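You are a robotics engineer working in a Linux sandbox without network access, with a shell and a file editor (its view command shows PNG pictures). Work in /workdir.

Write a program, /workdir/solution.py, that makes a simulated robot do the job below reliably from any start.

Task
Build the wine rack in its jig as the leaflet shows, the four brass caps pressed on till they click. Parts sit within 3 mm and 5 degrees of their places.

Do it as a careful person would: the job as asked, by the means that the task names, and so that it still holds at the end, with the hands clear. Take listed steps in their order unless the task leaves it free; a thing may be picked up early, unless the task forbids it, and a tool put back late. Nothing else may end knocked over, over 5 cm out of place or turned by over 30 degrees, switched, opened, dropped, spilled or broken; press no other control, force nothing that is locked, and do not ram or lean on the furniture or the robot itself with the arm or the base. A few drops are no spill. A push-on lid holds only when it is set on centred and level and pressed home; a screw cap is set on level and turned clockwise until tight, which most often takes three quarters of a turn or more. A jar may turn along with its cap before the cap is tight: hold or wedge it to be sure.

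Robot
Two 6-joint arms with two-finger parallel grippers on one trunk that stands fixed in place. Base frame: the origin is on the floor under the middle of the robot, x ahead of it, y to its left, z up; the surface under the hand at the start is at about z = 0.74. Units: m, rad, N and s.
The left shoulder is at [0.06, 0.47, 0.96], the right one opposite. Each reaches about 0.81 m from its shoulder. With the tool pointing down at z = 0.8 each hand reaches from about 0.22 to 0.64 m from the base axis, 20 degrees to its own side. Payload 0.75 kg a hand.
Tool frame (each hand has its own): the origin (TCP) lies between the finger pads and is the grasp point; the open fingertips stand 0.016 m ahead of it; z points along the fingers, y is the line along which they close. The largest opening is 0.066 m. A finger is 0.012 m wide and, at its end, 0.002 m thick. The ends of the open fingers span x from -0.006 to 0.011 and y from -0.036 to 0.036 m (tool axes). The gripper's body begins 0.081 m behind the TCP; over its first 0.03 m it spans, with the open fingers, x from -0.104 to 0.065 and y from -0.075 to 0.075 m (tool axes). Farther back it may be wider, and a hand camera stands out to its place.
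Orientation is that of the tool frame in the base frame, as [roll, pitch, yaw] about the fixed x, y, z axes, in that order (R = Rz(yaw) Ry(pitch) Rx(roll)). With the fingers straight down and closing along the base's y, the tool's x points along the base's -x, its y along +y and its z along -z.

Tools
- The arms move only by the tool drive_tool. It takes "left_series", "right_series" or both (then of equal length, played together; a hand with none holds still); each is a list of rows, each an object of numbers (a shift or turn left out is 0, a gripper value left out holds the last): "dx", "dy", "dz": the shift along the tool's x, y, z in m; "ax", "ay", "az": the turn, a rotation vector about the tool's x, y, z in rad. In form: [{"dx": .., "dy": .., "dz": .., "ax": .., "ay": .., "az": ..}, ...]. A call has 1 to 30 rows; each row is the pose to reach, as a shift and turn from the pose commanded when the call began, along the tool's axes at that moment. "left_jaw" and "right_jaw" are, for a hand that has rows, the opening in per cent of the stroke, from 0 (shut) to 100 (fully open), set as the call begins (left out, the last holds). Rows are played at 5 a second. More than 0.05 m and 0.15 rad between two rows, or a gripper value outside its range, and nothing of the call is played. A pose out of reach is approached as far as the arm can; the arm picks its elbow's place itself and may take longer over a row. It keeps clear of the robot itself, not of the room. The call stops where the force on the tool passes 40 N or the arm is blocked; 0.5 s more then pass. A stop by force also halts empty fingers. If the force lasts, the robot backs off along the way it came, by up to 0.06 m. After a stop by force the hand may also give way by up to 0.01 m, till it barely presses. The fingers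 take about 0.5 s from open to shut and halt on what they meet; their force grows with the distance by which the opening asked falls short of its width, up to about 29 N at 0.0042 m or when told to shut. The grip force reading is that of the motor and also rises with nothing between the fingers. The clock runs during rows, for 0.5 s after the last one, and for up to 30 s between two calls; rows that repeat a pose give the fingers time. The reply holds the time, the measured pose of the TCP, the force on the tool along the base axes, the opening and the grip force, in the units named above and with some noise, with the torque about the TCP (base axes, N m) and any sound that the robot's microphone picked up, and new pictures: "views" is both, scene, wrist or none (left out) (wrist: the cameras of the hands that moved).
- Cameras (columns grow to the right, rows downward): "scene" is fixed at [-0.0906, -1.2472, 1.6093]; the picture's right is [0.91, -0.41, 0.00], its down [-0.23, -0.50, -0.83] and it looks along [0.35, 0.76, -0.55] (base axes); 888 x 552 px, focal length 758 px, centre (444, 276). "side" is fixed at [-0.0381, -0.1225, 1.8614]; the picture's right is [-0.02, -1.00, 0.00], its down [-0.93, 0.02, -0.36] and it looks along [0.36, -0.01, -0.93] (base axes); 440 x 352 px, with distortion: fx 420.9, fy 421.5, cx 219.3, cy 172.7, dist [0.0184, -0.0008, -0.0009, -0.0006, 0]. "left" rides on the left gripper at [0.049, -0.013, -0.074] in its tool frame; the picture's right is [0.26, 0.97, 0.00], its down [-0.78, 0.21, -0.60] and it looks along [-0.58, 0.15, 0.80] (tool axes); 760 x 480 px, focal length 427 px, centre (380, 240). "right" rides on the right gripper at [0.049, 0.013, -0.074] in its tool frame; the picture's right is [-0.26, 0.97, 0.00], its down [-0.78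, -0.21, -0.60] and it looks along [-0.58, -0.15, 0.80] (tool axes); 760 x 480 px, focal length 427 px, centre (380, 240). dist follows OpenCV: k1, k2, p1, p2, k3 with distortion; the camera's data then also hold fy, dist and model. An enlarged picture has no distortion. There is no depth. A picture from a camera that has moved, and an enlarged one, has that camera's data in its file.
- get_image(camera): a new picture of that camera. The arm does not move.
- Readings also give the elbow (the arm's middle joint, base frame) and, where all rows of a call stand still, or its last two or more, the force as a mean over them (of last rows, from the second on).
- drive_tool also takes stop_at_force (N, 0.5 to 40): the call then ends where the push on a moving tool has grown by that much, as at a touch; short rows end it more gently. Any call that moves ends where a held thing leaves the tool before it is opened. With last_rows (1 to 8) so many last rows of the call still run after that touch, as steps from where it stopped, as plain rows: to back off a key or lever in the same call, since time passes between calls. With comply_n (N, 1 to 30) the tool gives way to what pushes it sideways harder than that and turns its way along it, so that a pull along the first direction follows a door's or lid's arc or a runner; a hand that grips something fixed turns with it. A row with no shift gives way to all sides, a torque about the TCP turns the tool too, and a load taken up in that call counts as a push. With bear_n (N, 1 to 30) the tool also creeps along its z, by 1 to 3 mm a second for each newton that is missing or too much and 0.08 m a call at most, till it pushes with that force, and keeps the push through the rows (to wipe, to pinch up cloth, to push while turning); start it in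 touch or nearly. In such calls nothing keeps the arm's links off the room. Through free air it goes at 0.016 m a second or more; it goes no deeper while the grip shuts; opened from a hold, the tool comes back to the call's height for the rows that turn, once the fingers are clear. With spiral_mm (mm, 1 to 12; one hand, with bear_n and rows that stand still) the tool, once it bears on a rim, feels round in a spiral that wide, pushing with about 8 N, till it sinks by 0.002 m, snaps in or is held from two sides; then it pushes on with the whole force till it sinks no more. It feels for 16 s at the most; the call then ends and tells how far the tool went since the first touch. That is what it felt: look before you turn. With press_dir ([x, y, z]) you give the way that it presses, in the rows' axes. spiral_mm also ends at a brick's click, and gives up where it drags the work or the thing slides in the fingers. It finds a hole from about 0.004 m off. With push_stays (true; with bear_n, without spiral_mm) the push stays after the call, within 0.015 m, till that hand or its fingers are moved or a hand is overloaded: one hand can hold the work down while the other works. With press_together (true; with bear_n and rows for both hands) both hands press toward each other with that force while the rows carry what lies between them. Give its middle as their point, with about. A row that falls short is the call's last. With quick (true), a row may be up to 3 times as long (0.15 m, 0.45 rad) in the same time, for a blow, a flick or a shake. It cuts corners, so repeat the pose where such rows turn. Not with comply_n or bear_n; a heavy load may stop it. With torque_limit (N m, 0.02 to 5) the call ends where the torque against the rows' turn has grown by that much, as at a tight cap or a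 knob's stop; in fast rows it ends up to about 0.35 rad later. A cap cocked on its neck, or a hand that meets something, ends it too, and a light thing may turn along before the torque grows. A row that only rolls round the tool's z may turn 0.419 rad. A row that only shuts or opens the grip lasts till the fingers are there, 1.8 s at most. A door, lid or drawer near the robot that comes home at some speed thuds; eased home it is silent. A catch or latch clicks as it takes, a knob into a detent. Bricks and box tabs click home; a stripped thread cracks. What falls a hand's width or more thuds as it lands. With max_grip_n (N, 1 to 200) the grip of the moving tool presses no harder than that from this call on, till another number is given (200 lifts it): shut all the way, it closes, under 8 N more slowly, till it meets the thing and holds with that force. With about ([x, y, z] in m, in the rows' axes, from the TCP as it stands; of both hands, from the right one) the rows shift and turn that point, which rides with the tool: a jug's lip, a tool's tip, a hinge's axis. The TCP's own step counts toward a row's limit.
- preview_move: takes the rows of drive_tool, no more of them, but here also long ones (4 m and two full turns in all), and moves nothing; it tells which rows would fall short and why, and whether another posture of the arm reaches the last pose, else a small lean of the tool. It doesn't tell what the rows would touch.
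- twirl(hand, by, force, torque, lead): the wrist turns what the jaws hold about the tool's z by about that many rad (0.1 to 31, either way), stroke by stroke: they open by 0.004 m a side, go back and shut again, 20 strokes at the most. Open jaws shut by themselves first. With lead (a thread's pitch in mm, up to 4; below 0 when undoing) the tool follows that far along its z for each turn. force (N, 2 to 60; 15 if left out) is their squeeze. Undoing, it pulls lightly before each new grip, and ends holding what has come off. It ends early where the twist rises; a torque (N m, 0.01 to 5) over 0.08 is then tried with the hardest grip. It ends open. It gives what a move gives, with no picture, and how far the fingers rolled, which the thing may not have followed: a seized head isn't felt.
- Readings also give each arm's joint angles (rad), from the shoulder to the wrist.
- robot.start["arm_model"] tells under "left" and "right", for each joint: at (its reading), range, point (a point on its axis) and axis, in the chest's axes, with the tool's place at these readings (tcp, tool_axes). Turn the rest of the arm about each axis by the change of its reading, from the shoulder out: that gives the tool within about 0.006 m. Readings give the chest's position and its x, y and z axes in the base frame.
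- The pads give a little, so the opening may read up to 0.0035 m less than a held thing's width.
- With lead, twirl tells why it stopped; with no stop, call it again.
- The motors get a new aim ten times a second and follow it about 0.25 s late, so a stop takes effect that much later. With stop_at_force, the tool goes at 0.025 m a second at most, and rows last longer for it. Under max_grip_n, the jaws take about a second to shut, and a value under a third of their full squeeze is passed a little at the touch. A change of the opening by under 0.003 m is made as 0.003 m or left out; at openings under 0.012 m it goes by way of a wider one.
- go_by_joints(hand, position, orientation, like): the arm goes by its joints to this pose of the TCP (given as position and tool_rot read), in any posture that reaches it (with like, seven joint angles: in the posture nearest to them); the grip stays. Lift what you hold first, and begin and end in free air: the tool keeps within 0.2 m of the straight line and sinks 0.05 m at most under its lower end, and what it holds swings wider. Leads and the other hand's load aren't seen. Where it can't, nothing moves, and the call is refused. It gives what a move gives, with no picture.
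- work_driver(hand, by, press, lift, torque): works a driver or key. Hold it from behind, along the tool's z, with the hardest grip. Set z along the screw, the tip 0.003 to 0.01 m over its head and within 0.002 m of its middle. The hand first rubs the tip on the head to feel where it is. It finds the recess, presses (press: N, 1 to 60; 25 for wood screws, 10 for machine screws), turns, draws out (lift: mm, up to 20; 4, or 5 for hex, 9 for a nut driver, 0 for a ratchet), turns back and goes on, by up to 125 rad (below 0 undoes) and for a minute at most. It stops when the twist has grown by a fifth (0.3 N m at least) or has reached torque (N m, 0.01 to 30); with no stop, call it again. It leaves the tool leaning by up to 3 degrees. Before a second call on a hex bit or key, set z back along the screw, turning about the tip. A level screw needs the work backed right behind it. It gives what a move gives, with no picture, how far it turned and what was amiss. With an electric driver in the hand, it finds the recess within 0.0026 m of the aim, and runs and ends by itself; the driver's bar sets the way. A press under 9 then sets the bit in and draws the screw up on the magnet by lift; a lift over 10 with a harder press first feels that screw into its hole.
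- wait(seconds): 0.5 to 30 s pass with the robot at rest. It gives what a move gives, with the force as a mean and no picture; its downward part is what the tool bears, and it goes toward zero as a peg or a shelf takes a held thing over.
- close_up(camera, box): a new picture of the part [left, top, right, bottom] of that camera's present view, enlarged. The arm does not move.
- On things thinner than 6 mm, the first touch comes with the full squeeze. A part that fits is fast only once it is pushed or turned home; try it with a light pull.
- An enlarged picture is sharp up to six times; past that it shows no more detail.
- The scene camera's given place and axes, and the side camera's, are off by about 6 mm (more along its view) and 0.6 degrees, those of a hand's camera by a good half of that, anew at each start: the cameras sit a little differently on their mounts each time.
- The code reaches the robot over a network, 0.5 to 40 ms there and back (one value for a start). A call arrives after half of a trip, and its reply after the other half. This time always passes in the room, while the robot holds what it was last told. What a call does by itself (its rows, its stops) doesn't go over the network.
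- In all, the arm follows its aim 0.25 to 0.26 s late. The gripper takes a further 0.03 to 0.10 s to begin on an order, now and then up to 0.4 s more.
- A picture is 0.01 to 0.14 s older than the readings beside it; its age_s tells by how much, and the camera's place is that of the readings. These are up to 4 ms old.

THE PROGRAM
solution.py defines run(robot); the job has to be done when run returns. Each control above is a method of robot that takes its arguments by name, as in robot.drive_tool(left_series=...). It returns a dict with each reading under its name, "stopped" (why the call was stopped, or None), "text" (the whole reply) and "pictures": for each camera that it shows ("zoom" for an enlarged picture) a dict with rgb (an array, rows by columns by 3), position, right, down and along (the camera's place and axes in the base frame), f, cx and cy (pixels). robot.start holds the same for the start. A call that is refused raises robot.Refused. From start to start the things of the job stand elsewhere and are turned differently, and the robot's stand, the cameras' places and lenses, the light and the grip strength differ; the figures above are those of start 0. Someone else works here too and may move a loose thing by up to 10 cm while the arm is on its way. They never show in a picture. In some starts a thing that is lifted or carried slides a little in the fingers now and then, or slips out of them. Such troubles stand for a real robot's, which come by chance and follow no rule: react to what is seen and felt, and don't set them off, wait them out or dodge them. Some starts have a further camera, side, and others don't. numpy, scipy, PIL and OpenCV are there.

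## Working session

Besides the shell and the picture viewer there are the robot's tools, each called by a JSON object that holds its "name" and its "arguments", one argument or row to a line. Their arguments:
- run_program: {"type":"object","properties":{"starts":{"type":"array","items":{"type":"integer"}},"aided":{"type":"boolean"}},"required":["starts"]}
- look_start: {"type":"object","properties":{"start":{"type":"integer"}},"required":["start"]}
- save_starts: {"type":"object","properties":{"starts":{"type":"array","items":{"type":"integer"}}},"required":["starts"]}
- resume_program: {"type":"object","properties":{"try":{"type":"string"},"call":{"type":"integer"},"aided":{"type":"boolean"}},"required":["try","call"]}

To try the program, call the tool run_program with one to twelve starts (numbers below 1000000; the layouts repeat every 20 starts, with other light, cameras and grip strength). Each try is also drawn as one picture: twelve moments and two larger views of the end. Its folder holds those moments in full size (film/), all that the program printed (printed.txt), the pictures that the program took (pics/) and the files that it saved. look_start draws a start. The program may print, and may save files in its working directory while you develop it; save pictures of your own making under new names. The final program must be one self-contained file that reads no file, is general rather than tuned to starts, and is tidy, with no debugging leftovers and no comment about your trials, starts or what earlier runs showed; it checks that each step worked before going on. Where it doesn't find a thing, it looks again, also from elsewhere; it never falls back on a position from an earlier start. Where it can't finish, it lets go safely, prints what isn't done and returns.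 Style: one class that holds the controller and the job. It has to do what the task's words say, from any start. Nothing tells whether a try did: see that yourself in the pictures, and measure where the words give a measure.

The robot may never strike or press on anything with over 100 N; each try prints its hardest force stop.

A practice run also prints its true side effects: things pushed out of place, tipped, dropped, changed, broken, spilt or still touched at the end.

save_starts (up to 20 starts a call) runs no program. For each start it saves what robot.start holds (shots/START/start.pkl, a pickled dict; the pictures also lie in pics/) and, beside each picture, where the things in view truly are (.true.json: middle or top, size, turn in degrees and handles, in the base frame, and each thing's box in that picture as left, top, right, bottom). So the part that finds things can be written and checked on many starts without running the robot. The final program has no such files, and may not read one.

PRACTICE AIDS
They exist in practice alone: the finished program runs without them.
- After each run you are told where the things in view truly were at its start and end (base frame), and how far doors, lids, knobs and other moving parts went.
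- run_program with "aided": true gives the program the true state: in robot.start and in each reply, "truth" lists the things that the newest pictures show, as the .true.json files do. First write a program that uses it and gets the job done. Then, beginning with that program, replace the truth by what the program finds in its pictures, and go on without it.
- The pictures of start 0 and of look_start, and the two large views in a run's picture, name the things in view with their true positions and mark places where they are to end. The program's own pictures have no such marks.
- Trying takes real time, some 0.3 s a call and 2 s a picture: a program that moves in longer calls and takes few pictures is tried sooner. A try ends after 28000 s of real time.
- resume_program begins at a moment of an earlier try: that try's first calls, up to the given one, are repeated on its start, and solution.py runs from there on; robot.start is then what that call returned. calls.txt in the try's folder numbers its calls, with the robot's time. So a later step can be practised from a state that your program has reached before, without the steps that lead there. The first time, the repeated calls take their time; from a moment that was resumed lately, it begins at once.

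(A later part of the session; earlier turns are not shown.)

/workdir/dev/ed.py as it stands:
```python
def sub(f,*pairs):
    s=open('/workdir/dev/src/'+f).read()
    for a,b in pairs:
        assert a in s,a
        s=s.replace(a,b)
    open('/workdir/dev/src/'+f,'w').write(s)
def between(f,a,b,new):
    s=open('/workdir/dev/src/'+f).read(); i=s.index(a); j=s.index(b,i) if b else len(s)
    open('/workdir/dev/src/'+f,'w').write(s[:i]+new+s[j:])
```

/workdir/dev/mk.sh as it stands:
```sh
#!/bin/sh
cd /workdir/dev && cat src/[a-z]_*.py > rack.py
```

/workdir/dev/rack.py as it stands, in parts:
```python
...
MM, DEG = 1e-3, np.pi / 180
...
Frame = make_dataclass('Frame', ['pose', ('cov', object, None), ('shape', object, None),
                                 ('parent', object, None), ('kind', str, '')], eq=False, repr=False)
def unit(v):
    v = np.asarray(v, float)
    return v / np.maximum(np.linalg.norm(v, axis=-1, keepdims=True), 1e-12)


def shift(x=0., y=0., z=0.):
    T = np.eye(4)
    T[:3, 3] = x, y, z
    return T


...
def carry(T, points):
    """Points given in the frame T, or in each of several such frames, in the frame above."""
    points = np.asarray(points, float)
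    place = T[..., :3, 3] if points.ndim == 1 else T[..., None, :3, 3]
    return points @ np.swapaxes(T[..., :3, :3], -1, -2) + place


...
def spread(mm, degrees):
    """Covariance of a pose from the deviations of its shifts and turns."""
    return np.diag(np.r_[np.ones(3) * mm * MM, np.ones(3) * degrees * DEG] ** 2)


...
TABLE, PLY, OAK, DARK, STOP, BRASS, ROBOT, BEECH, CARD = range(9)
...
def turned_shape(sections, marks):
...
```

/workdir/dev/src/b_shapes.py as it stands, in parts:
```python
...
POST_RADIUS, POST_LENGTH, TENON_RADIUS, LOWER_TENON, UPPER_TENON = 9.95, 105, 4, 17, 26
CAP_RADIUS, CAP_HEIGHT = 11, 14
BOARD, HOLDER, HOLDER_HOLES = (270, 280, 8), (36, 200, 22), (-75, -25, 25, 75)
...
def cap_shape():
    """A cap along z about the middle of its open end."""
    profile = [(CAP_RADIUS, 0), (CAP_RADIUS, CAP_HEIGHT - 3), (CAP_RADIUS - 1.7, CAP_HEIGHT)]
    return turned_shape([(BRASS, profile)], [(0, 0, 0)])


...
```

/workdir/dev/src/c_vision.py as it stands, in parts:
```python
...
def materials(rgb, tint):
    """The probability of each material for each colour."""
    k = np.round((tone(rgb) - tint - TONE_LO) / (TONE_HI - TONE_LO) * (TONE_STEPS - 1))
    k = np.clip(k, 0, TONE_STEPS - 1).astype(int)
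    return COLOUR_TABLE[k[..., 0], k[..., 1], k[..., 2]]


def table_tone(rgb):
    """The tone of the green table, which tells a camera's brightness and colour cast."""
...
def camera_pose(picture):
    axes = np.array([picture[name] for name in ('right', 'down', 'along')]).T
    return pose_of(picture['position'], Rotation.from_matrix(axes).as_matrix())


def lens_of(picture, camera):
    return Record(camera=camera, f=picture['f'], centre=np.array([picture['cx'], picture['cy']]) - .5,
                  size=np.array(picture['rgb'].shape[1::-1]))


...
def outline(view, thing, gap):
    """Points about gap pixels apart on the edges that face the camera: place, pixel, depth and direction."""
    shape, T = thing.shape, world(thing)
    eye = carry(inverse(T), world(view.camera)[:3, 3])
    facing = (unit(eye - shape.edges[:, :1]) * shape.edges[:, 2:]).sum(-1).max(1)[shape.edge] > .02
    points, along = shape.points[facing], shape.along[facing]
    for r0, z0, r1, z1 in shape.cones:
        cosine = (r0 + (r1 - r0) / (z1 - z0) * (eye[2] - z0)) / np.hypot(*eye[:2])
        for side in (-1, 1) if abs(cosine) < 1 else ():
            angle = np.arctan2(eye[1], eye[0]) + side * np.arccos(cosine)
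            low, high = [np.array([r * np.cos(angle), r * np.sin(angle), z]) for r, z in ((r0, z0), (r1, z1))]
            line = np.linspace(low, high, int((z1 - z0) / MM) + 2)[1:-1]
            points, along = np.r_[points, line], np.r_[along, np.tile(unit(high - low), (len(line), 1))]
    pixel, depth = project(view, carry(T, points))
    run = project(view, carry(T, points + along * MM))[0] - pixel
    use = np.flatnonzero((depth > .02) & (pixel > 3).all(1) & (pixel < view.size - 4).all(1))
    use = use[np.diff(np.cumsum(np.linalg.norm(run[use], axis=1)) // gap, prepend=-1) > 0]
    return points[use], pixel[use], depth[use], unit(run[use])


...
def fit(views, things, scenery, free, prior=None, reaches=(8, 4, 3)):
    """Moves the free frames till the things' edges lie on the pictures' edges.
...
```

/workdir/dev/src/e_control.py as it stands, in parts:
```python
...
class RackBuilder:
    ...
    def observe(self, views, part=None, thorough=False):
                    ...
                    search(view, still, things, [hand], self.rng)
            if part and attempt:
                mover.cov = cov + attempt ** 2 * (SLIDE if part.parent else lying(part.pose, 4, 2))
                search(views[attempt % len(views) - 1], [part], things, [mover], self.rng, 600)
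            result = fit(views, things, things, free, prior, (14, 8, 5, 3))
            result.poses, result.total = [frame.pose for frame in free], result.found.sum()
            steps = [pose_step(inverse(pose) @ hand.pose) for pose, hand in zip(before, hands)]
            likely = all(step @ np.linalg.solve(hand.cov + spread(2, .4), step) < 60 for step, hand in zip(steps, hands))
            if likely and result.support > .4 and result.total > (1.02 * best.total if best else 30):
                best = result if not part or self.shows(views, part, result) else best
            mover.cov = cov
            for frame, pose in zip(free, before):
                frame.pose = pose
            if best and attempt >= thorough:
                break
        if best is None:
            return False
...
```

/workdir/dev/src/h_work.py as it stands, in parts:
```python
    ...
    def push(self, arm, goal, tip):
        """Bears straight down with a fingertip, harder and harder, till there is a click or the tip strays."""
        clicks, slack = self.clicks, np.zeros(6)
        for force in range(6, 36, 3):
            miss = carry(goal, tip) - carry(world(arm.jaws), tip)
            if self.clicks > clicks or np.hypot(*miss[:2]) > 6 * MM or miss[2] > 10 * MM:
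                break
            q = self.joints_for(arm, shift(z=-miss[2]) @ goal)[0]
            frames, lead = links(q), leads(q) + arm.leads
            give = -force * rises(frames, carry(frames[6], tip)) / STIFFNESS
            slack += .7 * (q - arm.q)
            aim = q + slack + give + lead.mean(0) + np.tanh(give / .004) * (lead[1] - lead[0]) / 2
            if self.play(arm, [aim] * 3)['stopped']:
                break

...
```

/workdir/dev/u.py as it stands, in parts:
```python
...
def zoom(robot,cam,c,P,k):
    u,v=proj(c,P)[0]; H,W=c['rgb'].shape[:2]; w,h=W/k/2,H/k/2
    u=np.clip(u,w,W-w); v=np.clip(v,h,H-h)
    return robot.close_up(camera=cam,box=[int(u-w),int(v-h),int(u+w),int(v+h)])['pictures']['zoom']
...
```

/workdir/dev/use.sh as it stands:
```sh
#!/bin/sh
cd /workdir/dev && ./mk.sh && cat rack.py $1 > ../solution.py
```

{"name": "run_program", "arguments": {
  "starts": [1,3,5]
}}

```text
start 1: the program ran to its end; ended at 160 s after 71 calls; force stops 0; side effects: wine button1 is still touched; picture: runs/018_start1/film.png
truly, at the start (base frame, m): oak rail middle [0.315, 0.161, 0.749], turned -94.0 degrees; oak rail middle [0.397, -0.435, 0.749], turned -88.0 degrees; oak cross bar middle [0.484, -0.424, 0.749], turned -88.0 degrees; oak cross bar middle [0.432, 0.197, 0.749], turned -92.0 degrees; dark cross bar middle [0.548, 0.226, 0.749], turned -83.0 degrees; dark key bar middle [0.649, -0.436, 0.749], turned -79.0 degrees; oak rail middle [0.376, 0.181, 0.749], turned -83.0 degrees; oak rail middle [0.315, -0.416, 0.749], turned -96.0 degrees; oak cross bar middle [0.438, -0.384, 0.749], turned -90.0 degrees; oak cross bar middle [0.488, 0.202, 0.749], turned -88.0 degrees; dark cross bar middle [0.554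, -0.359, 0.749], turned -102.0 degrees; dark key bar middle [0.6, 0.213, 0.749], turned -91.0 degrees; oak post middle [0.648, 0.09, 0.819], turned 90.0 degrees; oak post middle [0.648, 0.04, 0.819], turned 90.0 degrees; oak post middle [0.648, -0.01, 0.819], turned 90.0 degrees; oak post middle [0.648, -0.06, 0.819], turned 90.0 degrees
truly, at the end (base frame, m): oak rail middle [0.315, 0.161, 0.749], turned -94.0 degrees; oak rail middle [0.397, -0.435, 0.749], turned -88.0 degrees; oak cross bar middle [0.484, -0.424, 0.749], turned -88.0 degrees; oak cross bar middle [0.432, 0.197, 0.749], turned -92.0 degrees; dark cross bar middle [0.548, 0.226, 0.749], turned -83.0 degrees; dark key bar middle [0.649, -0.436, 0.749], turned -79.0 degrees; oak rail middle [0.376, 0.181, 0.749], turned -83.0 degrees; oak rail middle [0.315, -0.416, 0.749], turned -96.0 degrees; oak cross bar middle [0.438, -0.384, 0.749], turned -90.0 degrees; oak cross bar middle [0.488, 0.202, 0.749], turned -88.0 degrees; dark cross bar middle [0.554, -0.359, 0.749], turned -102.0 degrees; dark key bar middle [0.6, 0.213, 0.749], turned -91.0 degrees; oak post middle [0.648, 0.09, 0.819], turned 90.0 degrees; oak post middle [0.648, 0.04, 0.819], turned 90.0 degrees; oak post middle [0.648, -0.01, 0.819], turned 90.0 degrees; oak post middle [0.648, -0.06, 0.819], turned 90.0 degrees
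built 0

start 3: the program ran to its end; ended at 127 s after 52 calls; force stops 0; side effects: wine button2 is still touched; picture: runs/018_start3/film.png
truly, at the start (base frame, m): oak rail middle [0.332, 0.234, 0.749], turned -83.0 degrees; oak rail middle [0.378, -0.421, 0.749], turned -91.0 degrees; oak cross bar middle [0.481, -0.357, 0.749], turned -87.0 degrees; oak cross bar middle [0.448, 0.225, 0.749], turned -88.0 degrees; dark cross bar middle [0.544, 0.228, 0.749], turned -90.0 degrees; dark key bar middle [0.589, -0.411, 0.749], turned -90.0 degrees; oak rail middle [0.391, 0.217, 0.749], turned -87.0 degrees; oak rail middle [0.314, -0.398, 0.749], turned -94.0 degrees; oak cross bar middle [0.43, -0.36, 0.749], turned -86.0 degrees; oak cross bar middle [0.49, 0.199, 0.749], turned -89.0 degrees; dark cross bar middle [0.536, -0.403, 0.749], turned -89.0 degrees; dark key bar middle [0.639, 0.243, 0.749], turned -103.0 degrees; oak post middle [0.648, 0.09, 0.819], turned 90.0 degrees; oak post middle [0.648, 0.04, 0.819], turned 90.0 degrees; oak post middle [0.648, -0.01, 0.819], turned 90.0 degrees; oak post middle [0.648, -0.06, 0.819], turned 90.0 degrees
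truly, at the end (base frame, m): oak rail middle [0.332, 0.234, 0.749], turned -83.0 degrees; oak rail middle [0.378, -0.421, 0.749], turned -91.0 degrees; oak cross bar middle [0.481, -0.357, 0.749], turned -87.0 degrees; oak cross bar middle [0.448, 0.225, 0.749], turned -88.0 degrees; dark cross bar middle [0.544, 0.228, 0.749], turned -90.0 degrees; dark key bar middle [0.589, -0.411, 0.749], turned -90.0 degrees; oak rail middle [0.391, 0.217, 0.749], turned -87.0 degrees; oak rail middle [0.314, -0.398, 0.749], turned -94.0 degrees; oak cross bar middle [0.43, -0.36, 0.749], turned -86.0 degrees; oak cross bar middle [0.49, 0.199, 0.749], turned -89.0 degrees; dark cross bar middle [0.536, -0.403, 0.749], turned -89.0 degrees; dark key bar middle [0.639, 0.243, 0.749], turned -103.0 degrees; oak post middle [0.648, 0.09, 0.819], turned 90.0 degrees; oak post middle [0.648, 0.04, 0.819], turned 90.0 degrees; oak post middle [0.648, -0.01, 0.819], turned 90.0 degrees; oak post middle [0.648, -0.06, 0.819], turned 90.0 degrees
built 0

start 5: the program ran to its end; ended at 167 s after 78 calls; force stops 0; side effects: wine button2 is still touched; picture: runs/018_start5/film.png
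truly, at the start (base frame, m): oak rail middle [0.252, 0.118, 0.749], turned -88.0 degrees; oak rail middle [0.346, -0.53, 0.749], turned -86.0 degrees; oak cross bar middle [0.44, -0.436, 0.749], turned -84.0 degrees; oak cross bar middle [0.381, 0.148, 0.749], turned -87.0 degrees; dark cross bar middle [0.496, 0.171, 0.749], turned -89.0 degrees; dark key bar middle [0.551, -0.462, 0.749], turned -91.0 degrees; oak rail middle [0.311, 0.136, 0.749], turned -85.0 degrees; oak rail middle [0.265, -0.351, 0.749], turned 93.0 degrees; oak cross bar middle [0.388, -0.434, 0.749], turned -90.0 degrees; oak cross bar middle [0.44, 0.162, 0.749], turned -85.0 degrees; dark cross bar middle [0.504, -0.46, 0.749], turned -88.0 degrees; dark key bar middle [0.537, 0.149, 0.749], turned -90.0 degrees; oak post middle [0.598, 0.04, 0.819], turned 90.0 degrees; oak post middle [0.598, -0.01, 0.819], turned 90.0 degrees; oak post middle [0.598, -0.06, 0.819], turned 90.0 degrees; oak post middle [0.598, -0.11, 0.819], turned 90.0 degrees
truly, at the end (base frame, m): oak rail middle [0.252, 0.118, 0.749], turned -88.0 degrees; oak rail middle [0.346, -0.53, 0.749], turned -86.0 degrees; oak cross bar middle [0.44, -0.436, 0.749], turned -84.0 degrees; oak cross bar middle [0.381, 0.148, 0.749], turned -87.0 degrees; dark cross bar middle [0.496, 0.171, 0.749], turned -89.0 degrees; dark key bar middle [0.551, -0.462, 0.749], turned -91.0 degrees; oak rail middle [0.311, 0.136, 0.749], turned -85.0 degrees; oak rail middle [0.265, -0.351, 0.749], turned 93.0 degrees; oak cross bar middle [0.388, -0.434, 0.749], turned -90.0 degrees; oak cross bar middle [0.44, 0.162, 0.749], turned -85.0 degrees; dark cross bar middle [0.504, -0.46, 0.749], turned -88.0 degrees; dark key bar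 middle [0.537, 0.149, 0.749], turned -90.0 degrees; oak post middle [0.598, 0.04, 0.819], turned 89.0 degrees; oak post middle [0.598, -0.01, 0.819], turned 90.0 degrees; oak post middle [0.598, -0.06, 0.819], turned 90.0 degrees; oak post middle [0.598, -0.11, 0.819], turned 90.0 degrees
built 1
```

```bash
cd /workdir/dev; for s in 1 3 5; do sed -n '/MOVE [0-9]/,$p' ../runs/018_start$s/dbg.txt | cut -c1-210; done
```

```text
29 50 MOVE 1.5806604745086759 right
32 86   obs True r 5.3mm 0.81d part [0.0,-1.5,-0.0] [0.0, -0.0, -0.0]  [sup 0.61 part 30/52 fill 0.85] 0.4s
34 89   settle True 2 [[0.4,1.3,-0.8],[0.4,1.3,-0.8]]
37 93   settle True 3 [[-0.7,-0.4,-0.5],[-0.7,-0.4,-0.5]]
40 96   obs True r 0.7mm 0.10d part [-1.1,-0.6,-0.6] [0.1, -1.3, 0.0]  [sup 0.54 part 27/58 fill 0.80] 0.3s
40 96  take True width 20.8
43 107  watcher True [29.5,201.9,119.0] 0.2s
45 107   obs True r 2.2mm 0.13d l 7.6mm 0.94d part [0.8,0.2,-2.7] [0.0, 3.1, -0.0]  [sup 0.61 part 45/114 fill 0.72] [sup 0.61 part 41/114 fill 0.73] [sup 0.62 part 49/112 fill 0.77] 3.3s
47 113   settle True 2 [[0.3,-1.2,5.2],[0.3,-1.2,5.2]]
49 113   obs True r 1.1mm 0.09d l 0.7mm 0.09d part [0.1,0.0,-0.5] [0.0, 0.2, 0.0]  [sup 0.62 part 47/109 fill 0.77] 0.6s
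49 113   dip [[-0.4,-1.5,-0.6],[-0.4,-1.5,-0.6]]
50 116   dip [[0.2,0.4,6.2],[0.2,0.4,6.2]]
52 116   obs True r 0.6mm 0.11d l 0.2mm 0.07d part [-0.2,0.1,-0.1] [-0.0, 0.5, 0.1]  [sup 0.60 part 42/105 fill 0.76] 1.0s
52 116  enter True [[-0.2,-0.1,6.2],[-0.2,-0.1,6.2]]
52 116  lower True [[-0.2,-0.1,0.2],[-0.2,-0.1,0.2]]
56 120   obs False r 0.0mm 0.00d l 0.0mm 0.00d part [0.0,0.0,0.0] [-0.0, 0.0, 0.0]  [sup 0.62 part 51/127 fill 0.71] [sup 0.60 part 28/127 fill 0.63] [sup 0.63 part 50/126 fill 0.72] [sup 0.59 part 27/124 fill 
56 120  LOSE cap [182.8,76.2,138.6]
56 120  release False [[-0.1,1.1,-0.3],[-0.1,1.1,-0.3]]
56 120 MOVE 0.9002780707817521 right
58 130   obs True r 0.7mm 0.43d part [0.2,-0.1,0.0] [-0.0, 0.0, 0.0]  [sup 0.59 part 26/54 fill 0.77] 0.3s
59 133   settle True 1 [[0.5,0.1,-1.6],[0.5,0.1,-1.6]]
61 136   settle True 2 [[0.2,0.3,0.0],[0.2,0.3,0.0]]
64 138   obs True r 0.8mm 0.20d part [-0.5,-0.6,2.0] [0.2, -1.7, -0.1]  [sup 0.51 part 27/58 fill 0.69] 0.3s
64 138  take True width 20.3
65 143  watcher True [21.3,251.6,118.6] 0.2s
67 143   obs False r 0.0mm 0.00d l 0.0mm 0.00d part [0.0,-0.0,0.0] [0.0, -0.0, -0.0]  [sup 0.60 part 39/103 fill 0.73] [sup 0.59 part 29/109 fill 0.73] [sup 0.60 part 38/102 fill 0.75] [sup 0.59 part 29/109 fil
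71 160 END built 0 cpu 58
29 51 MOVE 1.422275984302428 right
32 87   obs True r 4.3mm 0.43d part [0.5,-0.2,-0.1] [0.0, -0.0, -0.2]  [sup 0.61 part 33/55 fill 0.84] 0.4s
34 90   settle True 2 [[1.4,-0.4,-1.2],[1.4,-0.4,-1.2]]
35 92   settle True 1 [[1.1,-0.2,-0.0],[1.1,-0.2,-0.0]]
38 94   obs True r 0.7mm 0.11d part [-1.9,-0.6,0.4] [0.1, -1.7, 0.0]  [sup 0.59 part 25/55 fill 0.71] 0.2s
38 94  take True width 20.7
42 106  watcher True [33.8,201.6,116.7] 0.2s
44 106   obs True r 2.6mm 0.14d l 3.6mm 0.46d part [1.1,0.1,-3.7] [-0.2, 3.9, 0.2]  [sup 0.57 part 39/111 fill 0.74] [sup 0.57 part 40/115 fill 0.73] [sup 0.58 part 47/106 fill 0.76] 3.5s
46 112   settle True 2 [[-0.5,-0.6,-2.2],[-0.5,-0.6,-2.2]]
48 112   obs False r 0.0mm 0.00d l 0.0mm 0.00d part [0.0,-0.0,0.0] [0.0, 0.0, 0.0]  [sup 0.57 part 40/108 fill 0.79] [sup 0.58 part 41/112 fill 0.77] [sup 0.57 part 39/113 fill 0.79] [sup 0.58 part 44/115 fill 
52 127 END built 0 cpu 47
29 51 MOVE 1.3908634881125879 right
32 86   obs True r 4.3mm 0.51d part [0.6,-0.4,0.0] [-0.0, -0.0, 0.2]  [sup 0.44 part 32/52 fill 0.83] 0.3s
34 89   settle True 2 [[2.0,1.4,1.3],[2.0,1.4,1.3]]
36 91   settle True 2 [[0.3,0.6,-0.8],[0.3,0.6,-0.8]]
39 94   obs True r 0.4mm 0.04d part [-0.4,-1.0,-1.2] [0.4, -1.2, -0.2]  [sup 0.48 part 29/64 fill 0.77] 0.2s
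39 94  take True width 20.6
43 108  watcher True [29.7,205.6,120.9] 0.3s
45 108   obs True r 1.5mm 0.09d l 2.3mm 0.35d part [0.7,0.1,-1.6] [0.0, 0.0, -0.0]  [sup 0.55 part 45/115 fill 0.79] 1.2s
47 112   settle True 2 [[3.3,3.1,3.1],[3.3,3.1,3.1]]
49 112   obs True r 1.1mm 0.13d l 0.7mm 0.08d part [0.1,-0.0,-1.0] [-0.1, 3.8, 0.1]  [sup 0.54 part 44/114 fill 0.75] [sup 0.54 part 35/119 fill 0.80] [sup 0.54 part 45/114 fill 0.82] 2.2s
49 112   dip [[4.1,4.3,-2.4],[4.1,4.3,-2.4]]
50 116   dip [[-1.7,-0.3,5.9],[-1.7,-0.3,5.9]]
52 116   obs True r 0.5mm 0.15d l 0.4mm 0.12d part [0.2,-0.0,-0.3] [0.0, -0.3, 0.0]  [sup 0.53 part 47/113 fill 0.80] 0.9s
52 116  enter True [[-0.3,0.1,6.2],[-0.3,0.1,6.2]]
52 116  lower True [[-0.3,0.1,0.2],[-0.3,0.1,0.2]]
56 121   obs True r 0.4mm 0.13d l 0.1mm 0.10d part [-0.1,1.0,0.1] [-0.5, 0.0, -1.5]  [sup 0.56 part 48/126 fill 0.77] [sup 0.55 part 33/122 fill 0.65] [sup 0.57 part 53/126 fill 0.77] 3.5s
56 121  release True [[0.1,1.8,-0.2],[0.1,1.8,-0.2]]
61 131   settle True 4 [[0.8,-0.2,-3.4],[0.8,-0.2,-3.4]]
62 133   levers [0.0, -0.74, -0.46, 0.02, -0.15, 0.0]
63 134   push [-0.4,0.6,-1.3] [0.1, 0.1, 0.0] [21.0, 16.6, 12.1] [1, 40, 12, -2, 16, -3]
64 135    HEARD snap
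64 135   push [1.1,1.0,-0.0] [-0.2, 0.2, -0.3] [20.5, 16.7, 16.9] [2, 55, 0, -12, 25, 9]
66 138  press True
66 138 MOVE 0.5883866742114975 right
69 146   obs True r 2.4mm 0.33d part [0.9,-0.8,-0.1] [0.0, 0.0, 0.2]  [sup 0.62 part 29/57 fill 0.82] 0.2s
70 148   settle True 1 [[1.5,0.3,0.4],[1.5,0.3,0.4]]
71 150   settle True 1 [[0.5,0.4,0.8],[0.5,0.4,0.8]]
74 152   obs False r 0.0mm 0.00d part [0.0,0.0,0.0] [0.0, 0.0, 0.0]  1.0s
74 152  take False width 20.9
76 160   travel failed right [-0.14 -1.27  0.93 -4.11 -1.96 -0.74]
76 160  take False width 20.9
78 167 END built 1 cpu 51
```

```bash
cd /workdir/dev; ls ../runs/018_start1/pics | tail -8; python - <<'E'
import cv2,numpy as np,glob
R='../runs/018_start'
t=[]
for f in ('1/o0056.jpg','3/o0048.jpg','5/o0074.jpg'):
    im=cv2.imread(R+f); 
    if im.shape[1]==760: im=np.hstack([im,im*0])
    t.append(im)
cv2.imwrite('m1.png',np.vstack(t))
E
```

```text
073_right.json
073_right.png
080_right.json
080_right.png
082_right.json
082_right.png
083_zoom.json
083_zoom.png
```

View /workdir/dev/m1.png

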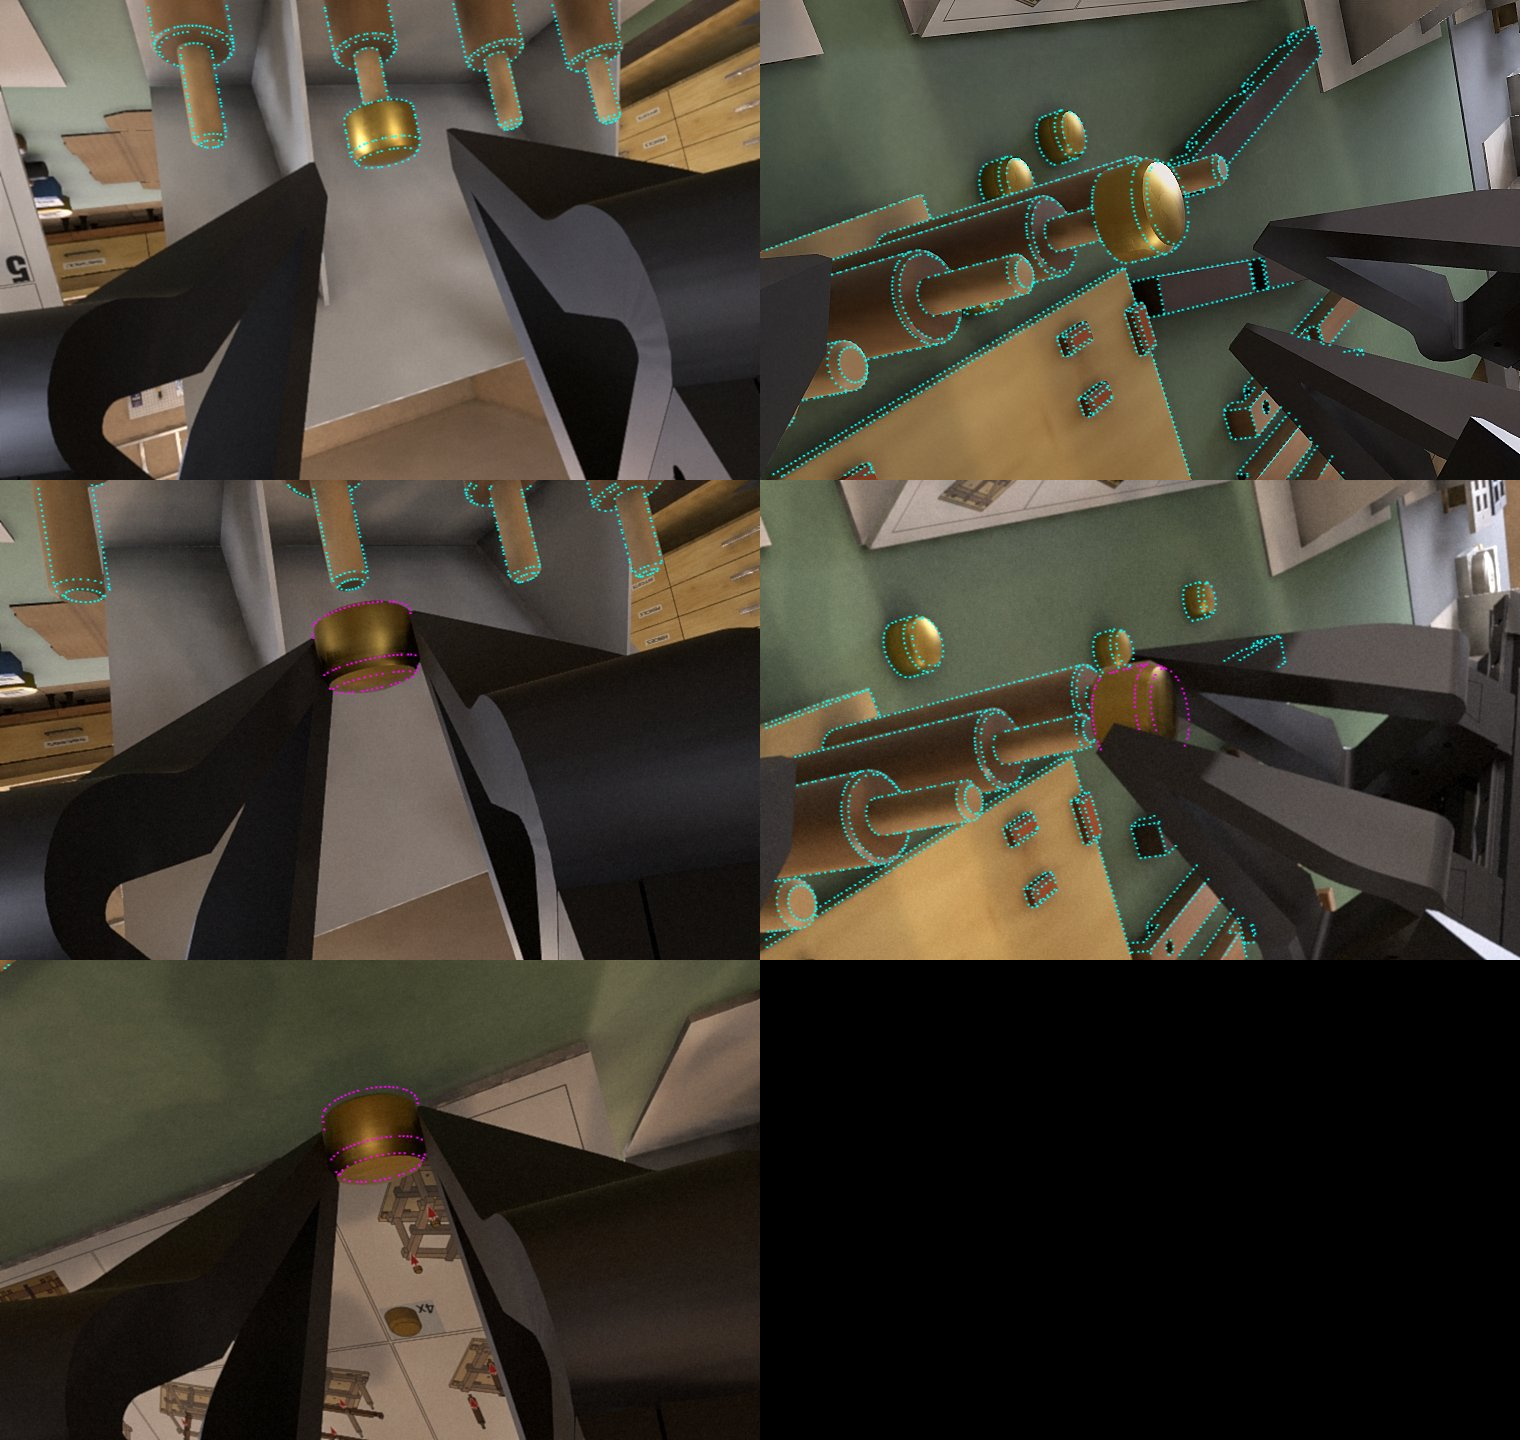

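```bash
cd /workdir/dev; ls ../runs/018_start1/pics | grep png | tr '\n' ' '; python - <<'E'
import cv2,numpy as np,glob
f=sorted(glob.glob('../runs/018_start1/pics/*zoom.png')); g=sorted(glob.glob('../runs/018_start1/pics/*right.png'))
print(f,g[-6:])
z=cv2.imread(f[3]); r=cv2.imread(g[-4]); print(z.shape,r.shape)
s=z.shape[1]/760
a=cv2.resize(z[int(140*s):int(290*s),int(300*s):int(450*s)],(600,600),interpolation=cv2.INTER_CUBIC)
b=cv2.resize(r[70:190,320:440],(600,600),interpolation=cv2.INTER_CUBIC)
o=cv2.imread('../runs/018_start1/o0056.jpg')
c=cv2.resize(o[140:290,1060:1210],(600,600),interpolation=cv2.INTER_CUBIC); d=cv2.resize(o[70:190,320:440],(600,600),interpolation=cv2.INTER_CUBIC)
cv2.imwrite('m1.png',np.vstack([np.hstack([a,b]),np.hstack([c,d])]))
E
```

```text
000_left.png 000_right.png 000_scene.png 000_side.png 003_left.png 007_right.png 011_left.png 014_left.png 016_left.png 019_left.png 021_left.png 026_right.png 029_right.png 031_right.png 034_right.png 036_right.png 040_right.png 050_right.png 056_right.png 057_zoom.png 061_right.png 062_zoom.png 064_right.png 065_zoom.png 069_right.png 070_zoom.png 073_right.png 080_right.png 082_right.png 083_zoom.png ['../runs/018_start1/pics/057_zoom.png', '../runs/018_start1/pics/062_zoom.png', '../runs/018_start1/pics/065_zoom.png', '../runs/018_start1/pics/070_zoom.png', '../runs/018_start1/pics/083_zoom.png'] ['../runs/018_start1/pics/061_right.png', '../runs/018_start1/pics/064_right.png', '../runs/018_start1/pics/069_right.png', '../runs/018_start1/pics/073_right.png', '../runs/018_start1/pics/080_right.png', '../runs/018_start1/pics/082_right.png']
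(480, 760, 3) (480, 760, 3)
```

View /workdir/dev/m1.png

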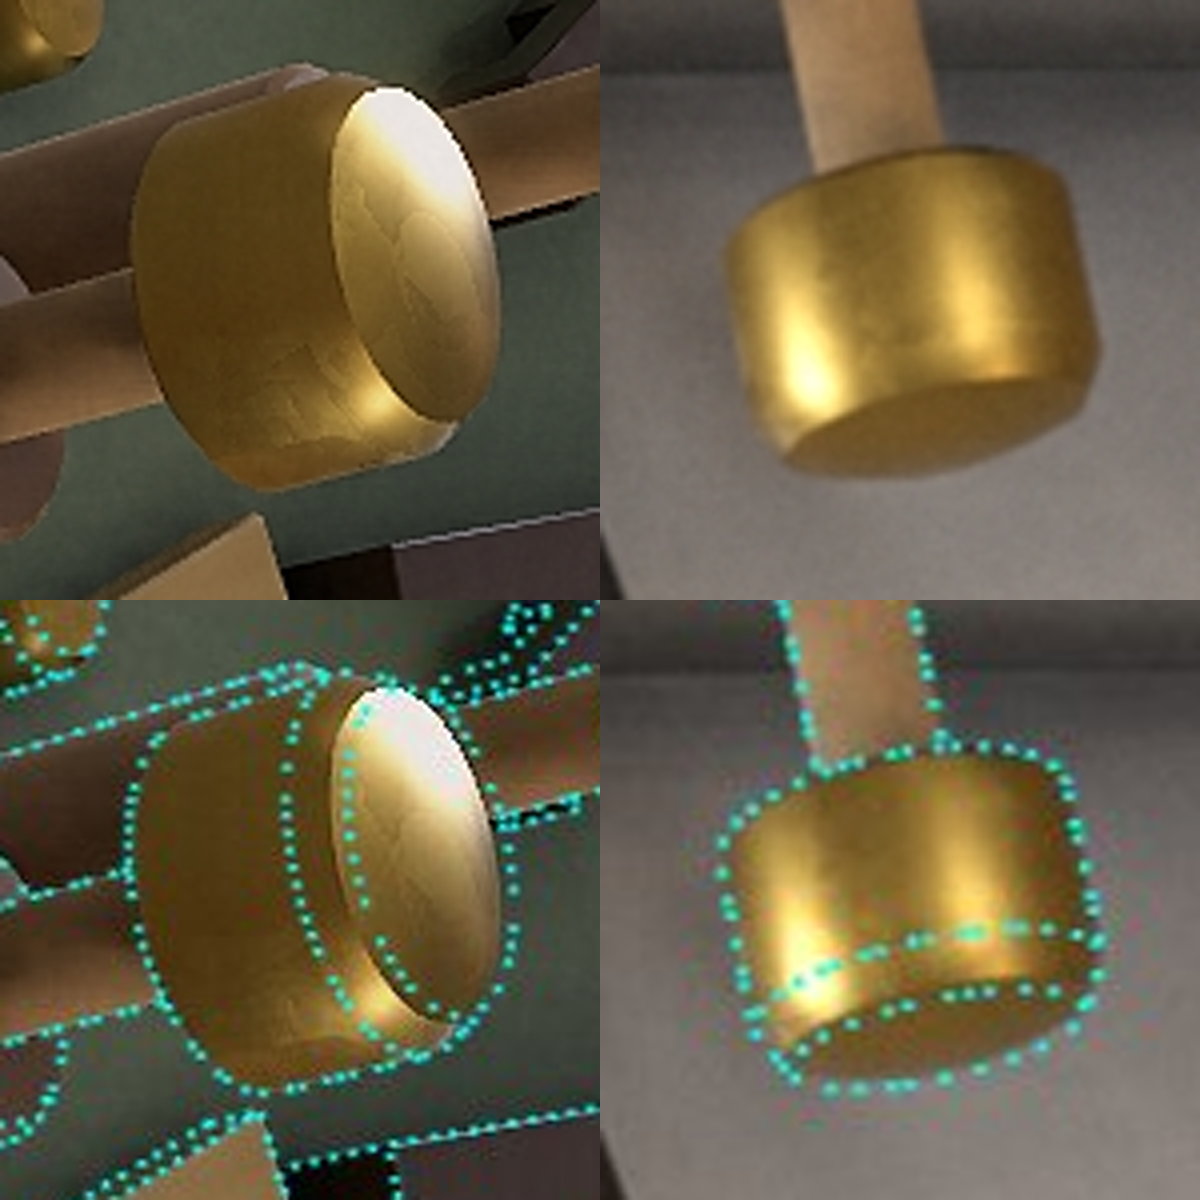

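```bash
cd /workdir/dev; python - <<'E'
from ed import *
sub('c_vision.py',('''    facing = (unit(eye - shape.edges[:, :1]) * shape.edges[:, 2:]).sum(-1).max(1)[shape.edge] > .02
''','''    faces = (unit(eye - shape.edges[:, :1]) * shape.edges[:, 2:]).sum(-1)
    sharp = (shape.edges[:, 2] * shape.edges[:, 3]).sum(1) < .73
    facing = ((faces.max(1) > .02) & (sharp | (faces.min(1) < .02)))[shape.edge]
'''))
E
./mk.sh; cat > a20.py <<'E'
from rack import *
import json,glob
np.set_printoptions(suppress=True,linewidth=200)
def load(f):
    j=json.load(open(f+'.json')); j['rgb']=cv2.imread(f+'.png')[...,::-1].astype(np.float32); return j
tints={}
R='../runs/018_start1/pics/'
out={}
for f,px,wpx,tf in ((R+'070_zoom',(379,211),22/.1,R+'014_left'),(R+'069_right',(383,132),0,R+'029_right')):
    p=load(f); cam=Frame(camera_pose(p)); tint=table_tone(load(tf)['rgb'])
    v=Record(rgb=p['rgb'],tint=tint,chance=materials(cv2.resize(p['rgb'],None,fx=.5,fy=.5,interpolation=cv2.INTER_AREA),tint),blinds=[],**vars(lens_of(p,cam)))
    w=100 if wpx else 72; d=v.f*.022/w
    c=carry(cam.pose,np.r_[(np.array(px)-v.centre)/v.f,1]*d)
    for H in (12,12.5,13,13.5,14):
      row=[]
      for a,b in ((1,1.5),(1.5,2),(1.5,2.5),(2,2.5),(2,3)):
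        sh=turned_shape([(BRASS,[(11,0),(11,H-b),(11-a,H)])],[(0,0,0)])
        t=Frame(shift(*c-[0,0,H/2*MM]),spread(8,4),sh)
        r=fit([v],[t],[t],[t],None,(14,8,5,3,3,2)); row.append((round(r.support,2),))
      print(f[-9:],H,np.ravel(row))
E
python a20.py
```

```text
/070_zoom 12 [0.55 0.61 0.64 0.63 0.66]
/070_zoom 12.5 [0.55 0.68 0.67 0.63 0.64]
/070_zoom 13 [0.68 0.72 0.74 0.68 0.67]
/070_zoom 13.5 [0.67 0.69 0.69 0.64 0.64]
/070_zoom 14 [0.66 0.63 0.64 0.59 0.56]
069_right 12 [0.4  0.57 0.54 0.55 0.51]
069_right 12.5 [0.48 0.53 0.54 0.58 0.59]
069_right 13 [0.58 0.63 0.64 0.64 0.64]
069_right 13.5 [0.6  0.64 0.64 0.64 0.64]
069_right 14 [0.58 0.62 0.63 0.59 0.58]
```

```bash
cd /workdir/dev; python - <<'E'
from ed import *
sub('b_shapes.py',("CAP_RADIUS, CAP_HEIGHT = 11, 14","CAP_RADIUS, CAP_HEIGHT = 11, 13"),("(CAP_RADIUS, CAP_HEIGHT - 3), (CAP_RADIUS - 1.7, CAP_HEIGHT)","(CAP_RADIUS, CAP_HEIGHT - 2.5), (CAP_RADIUS - 1.5, CAP_HEIGHT)"))
sub('e_control.py',("result.total > (1.02 * best.total if best else 30)","result.total > (1.02 * best.total if best else 0 if part else 30)"))
sub('h_work.py',("for force in range(6, 36, 3):","for force in range(3, 28, 3):"))
E
./use.sh w_dev.py && python -c "
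import sys; sys.path.insert(0,'..'); import solution"
```

```text
(no output)
```

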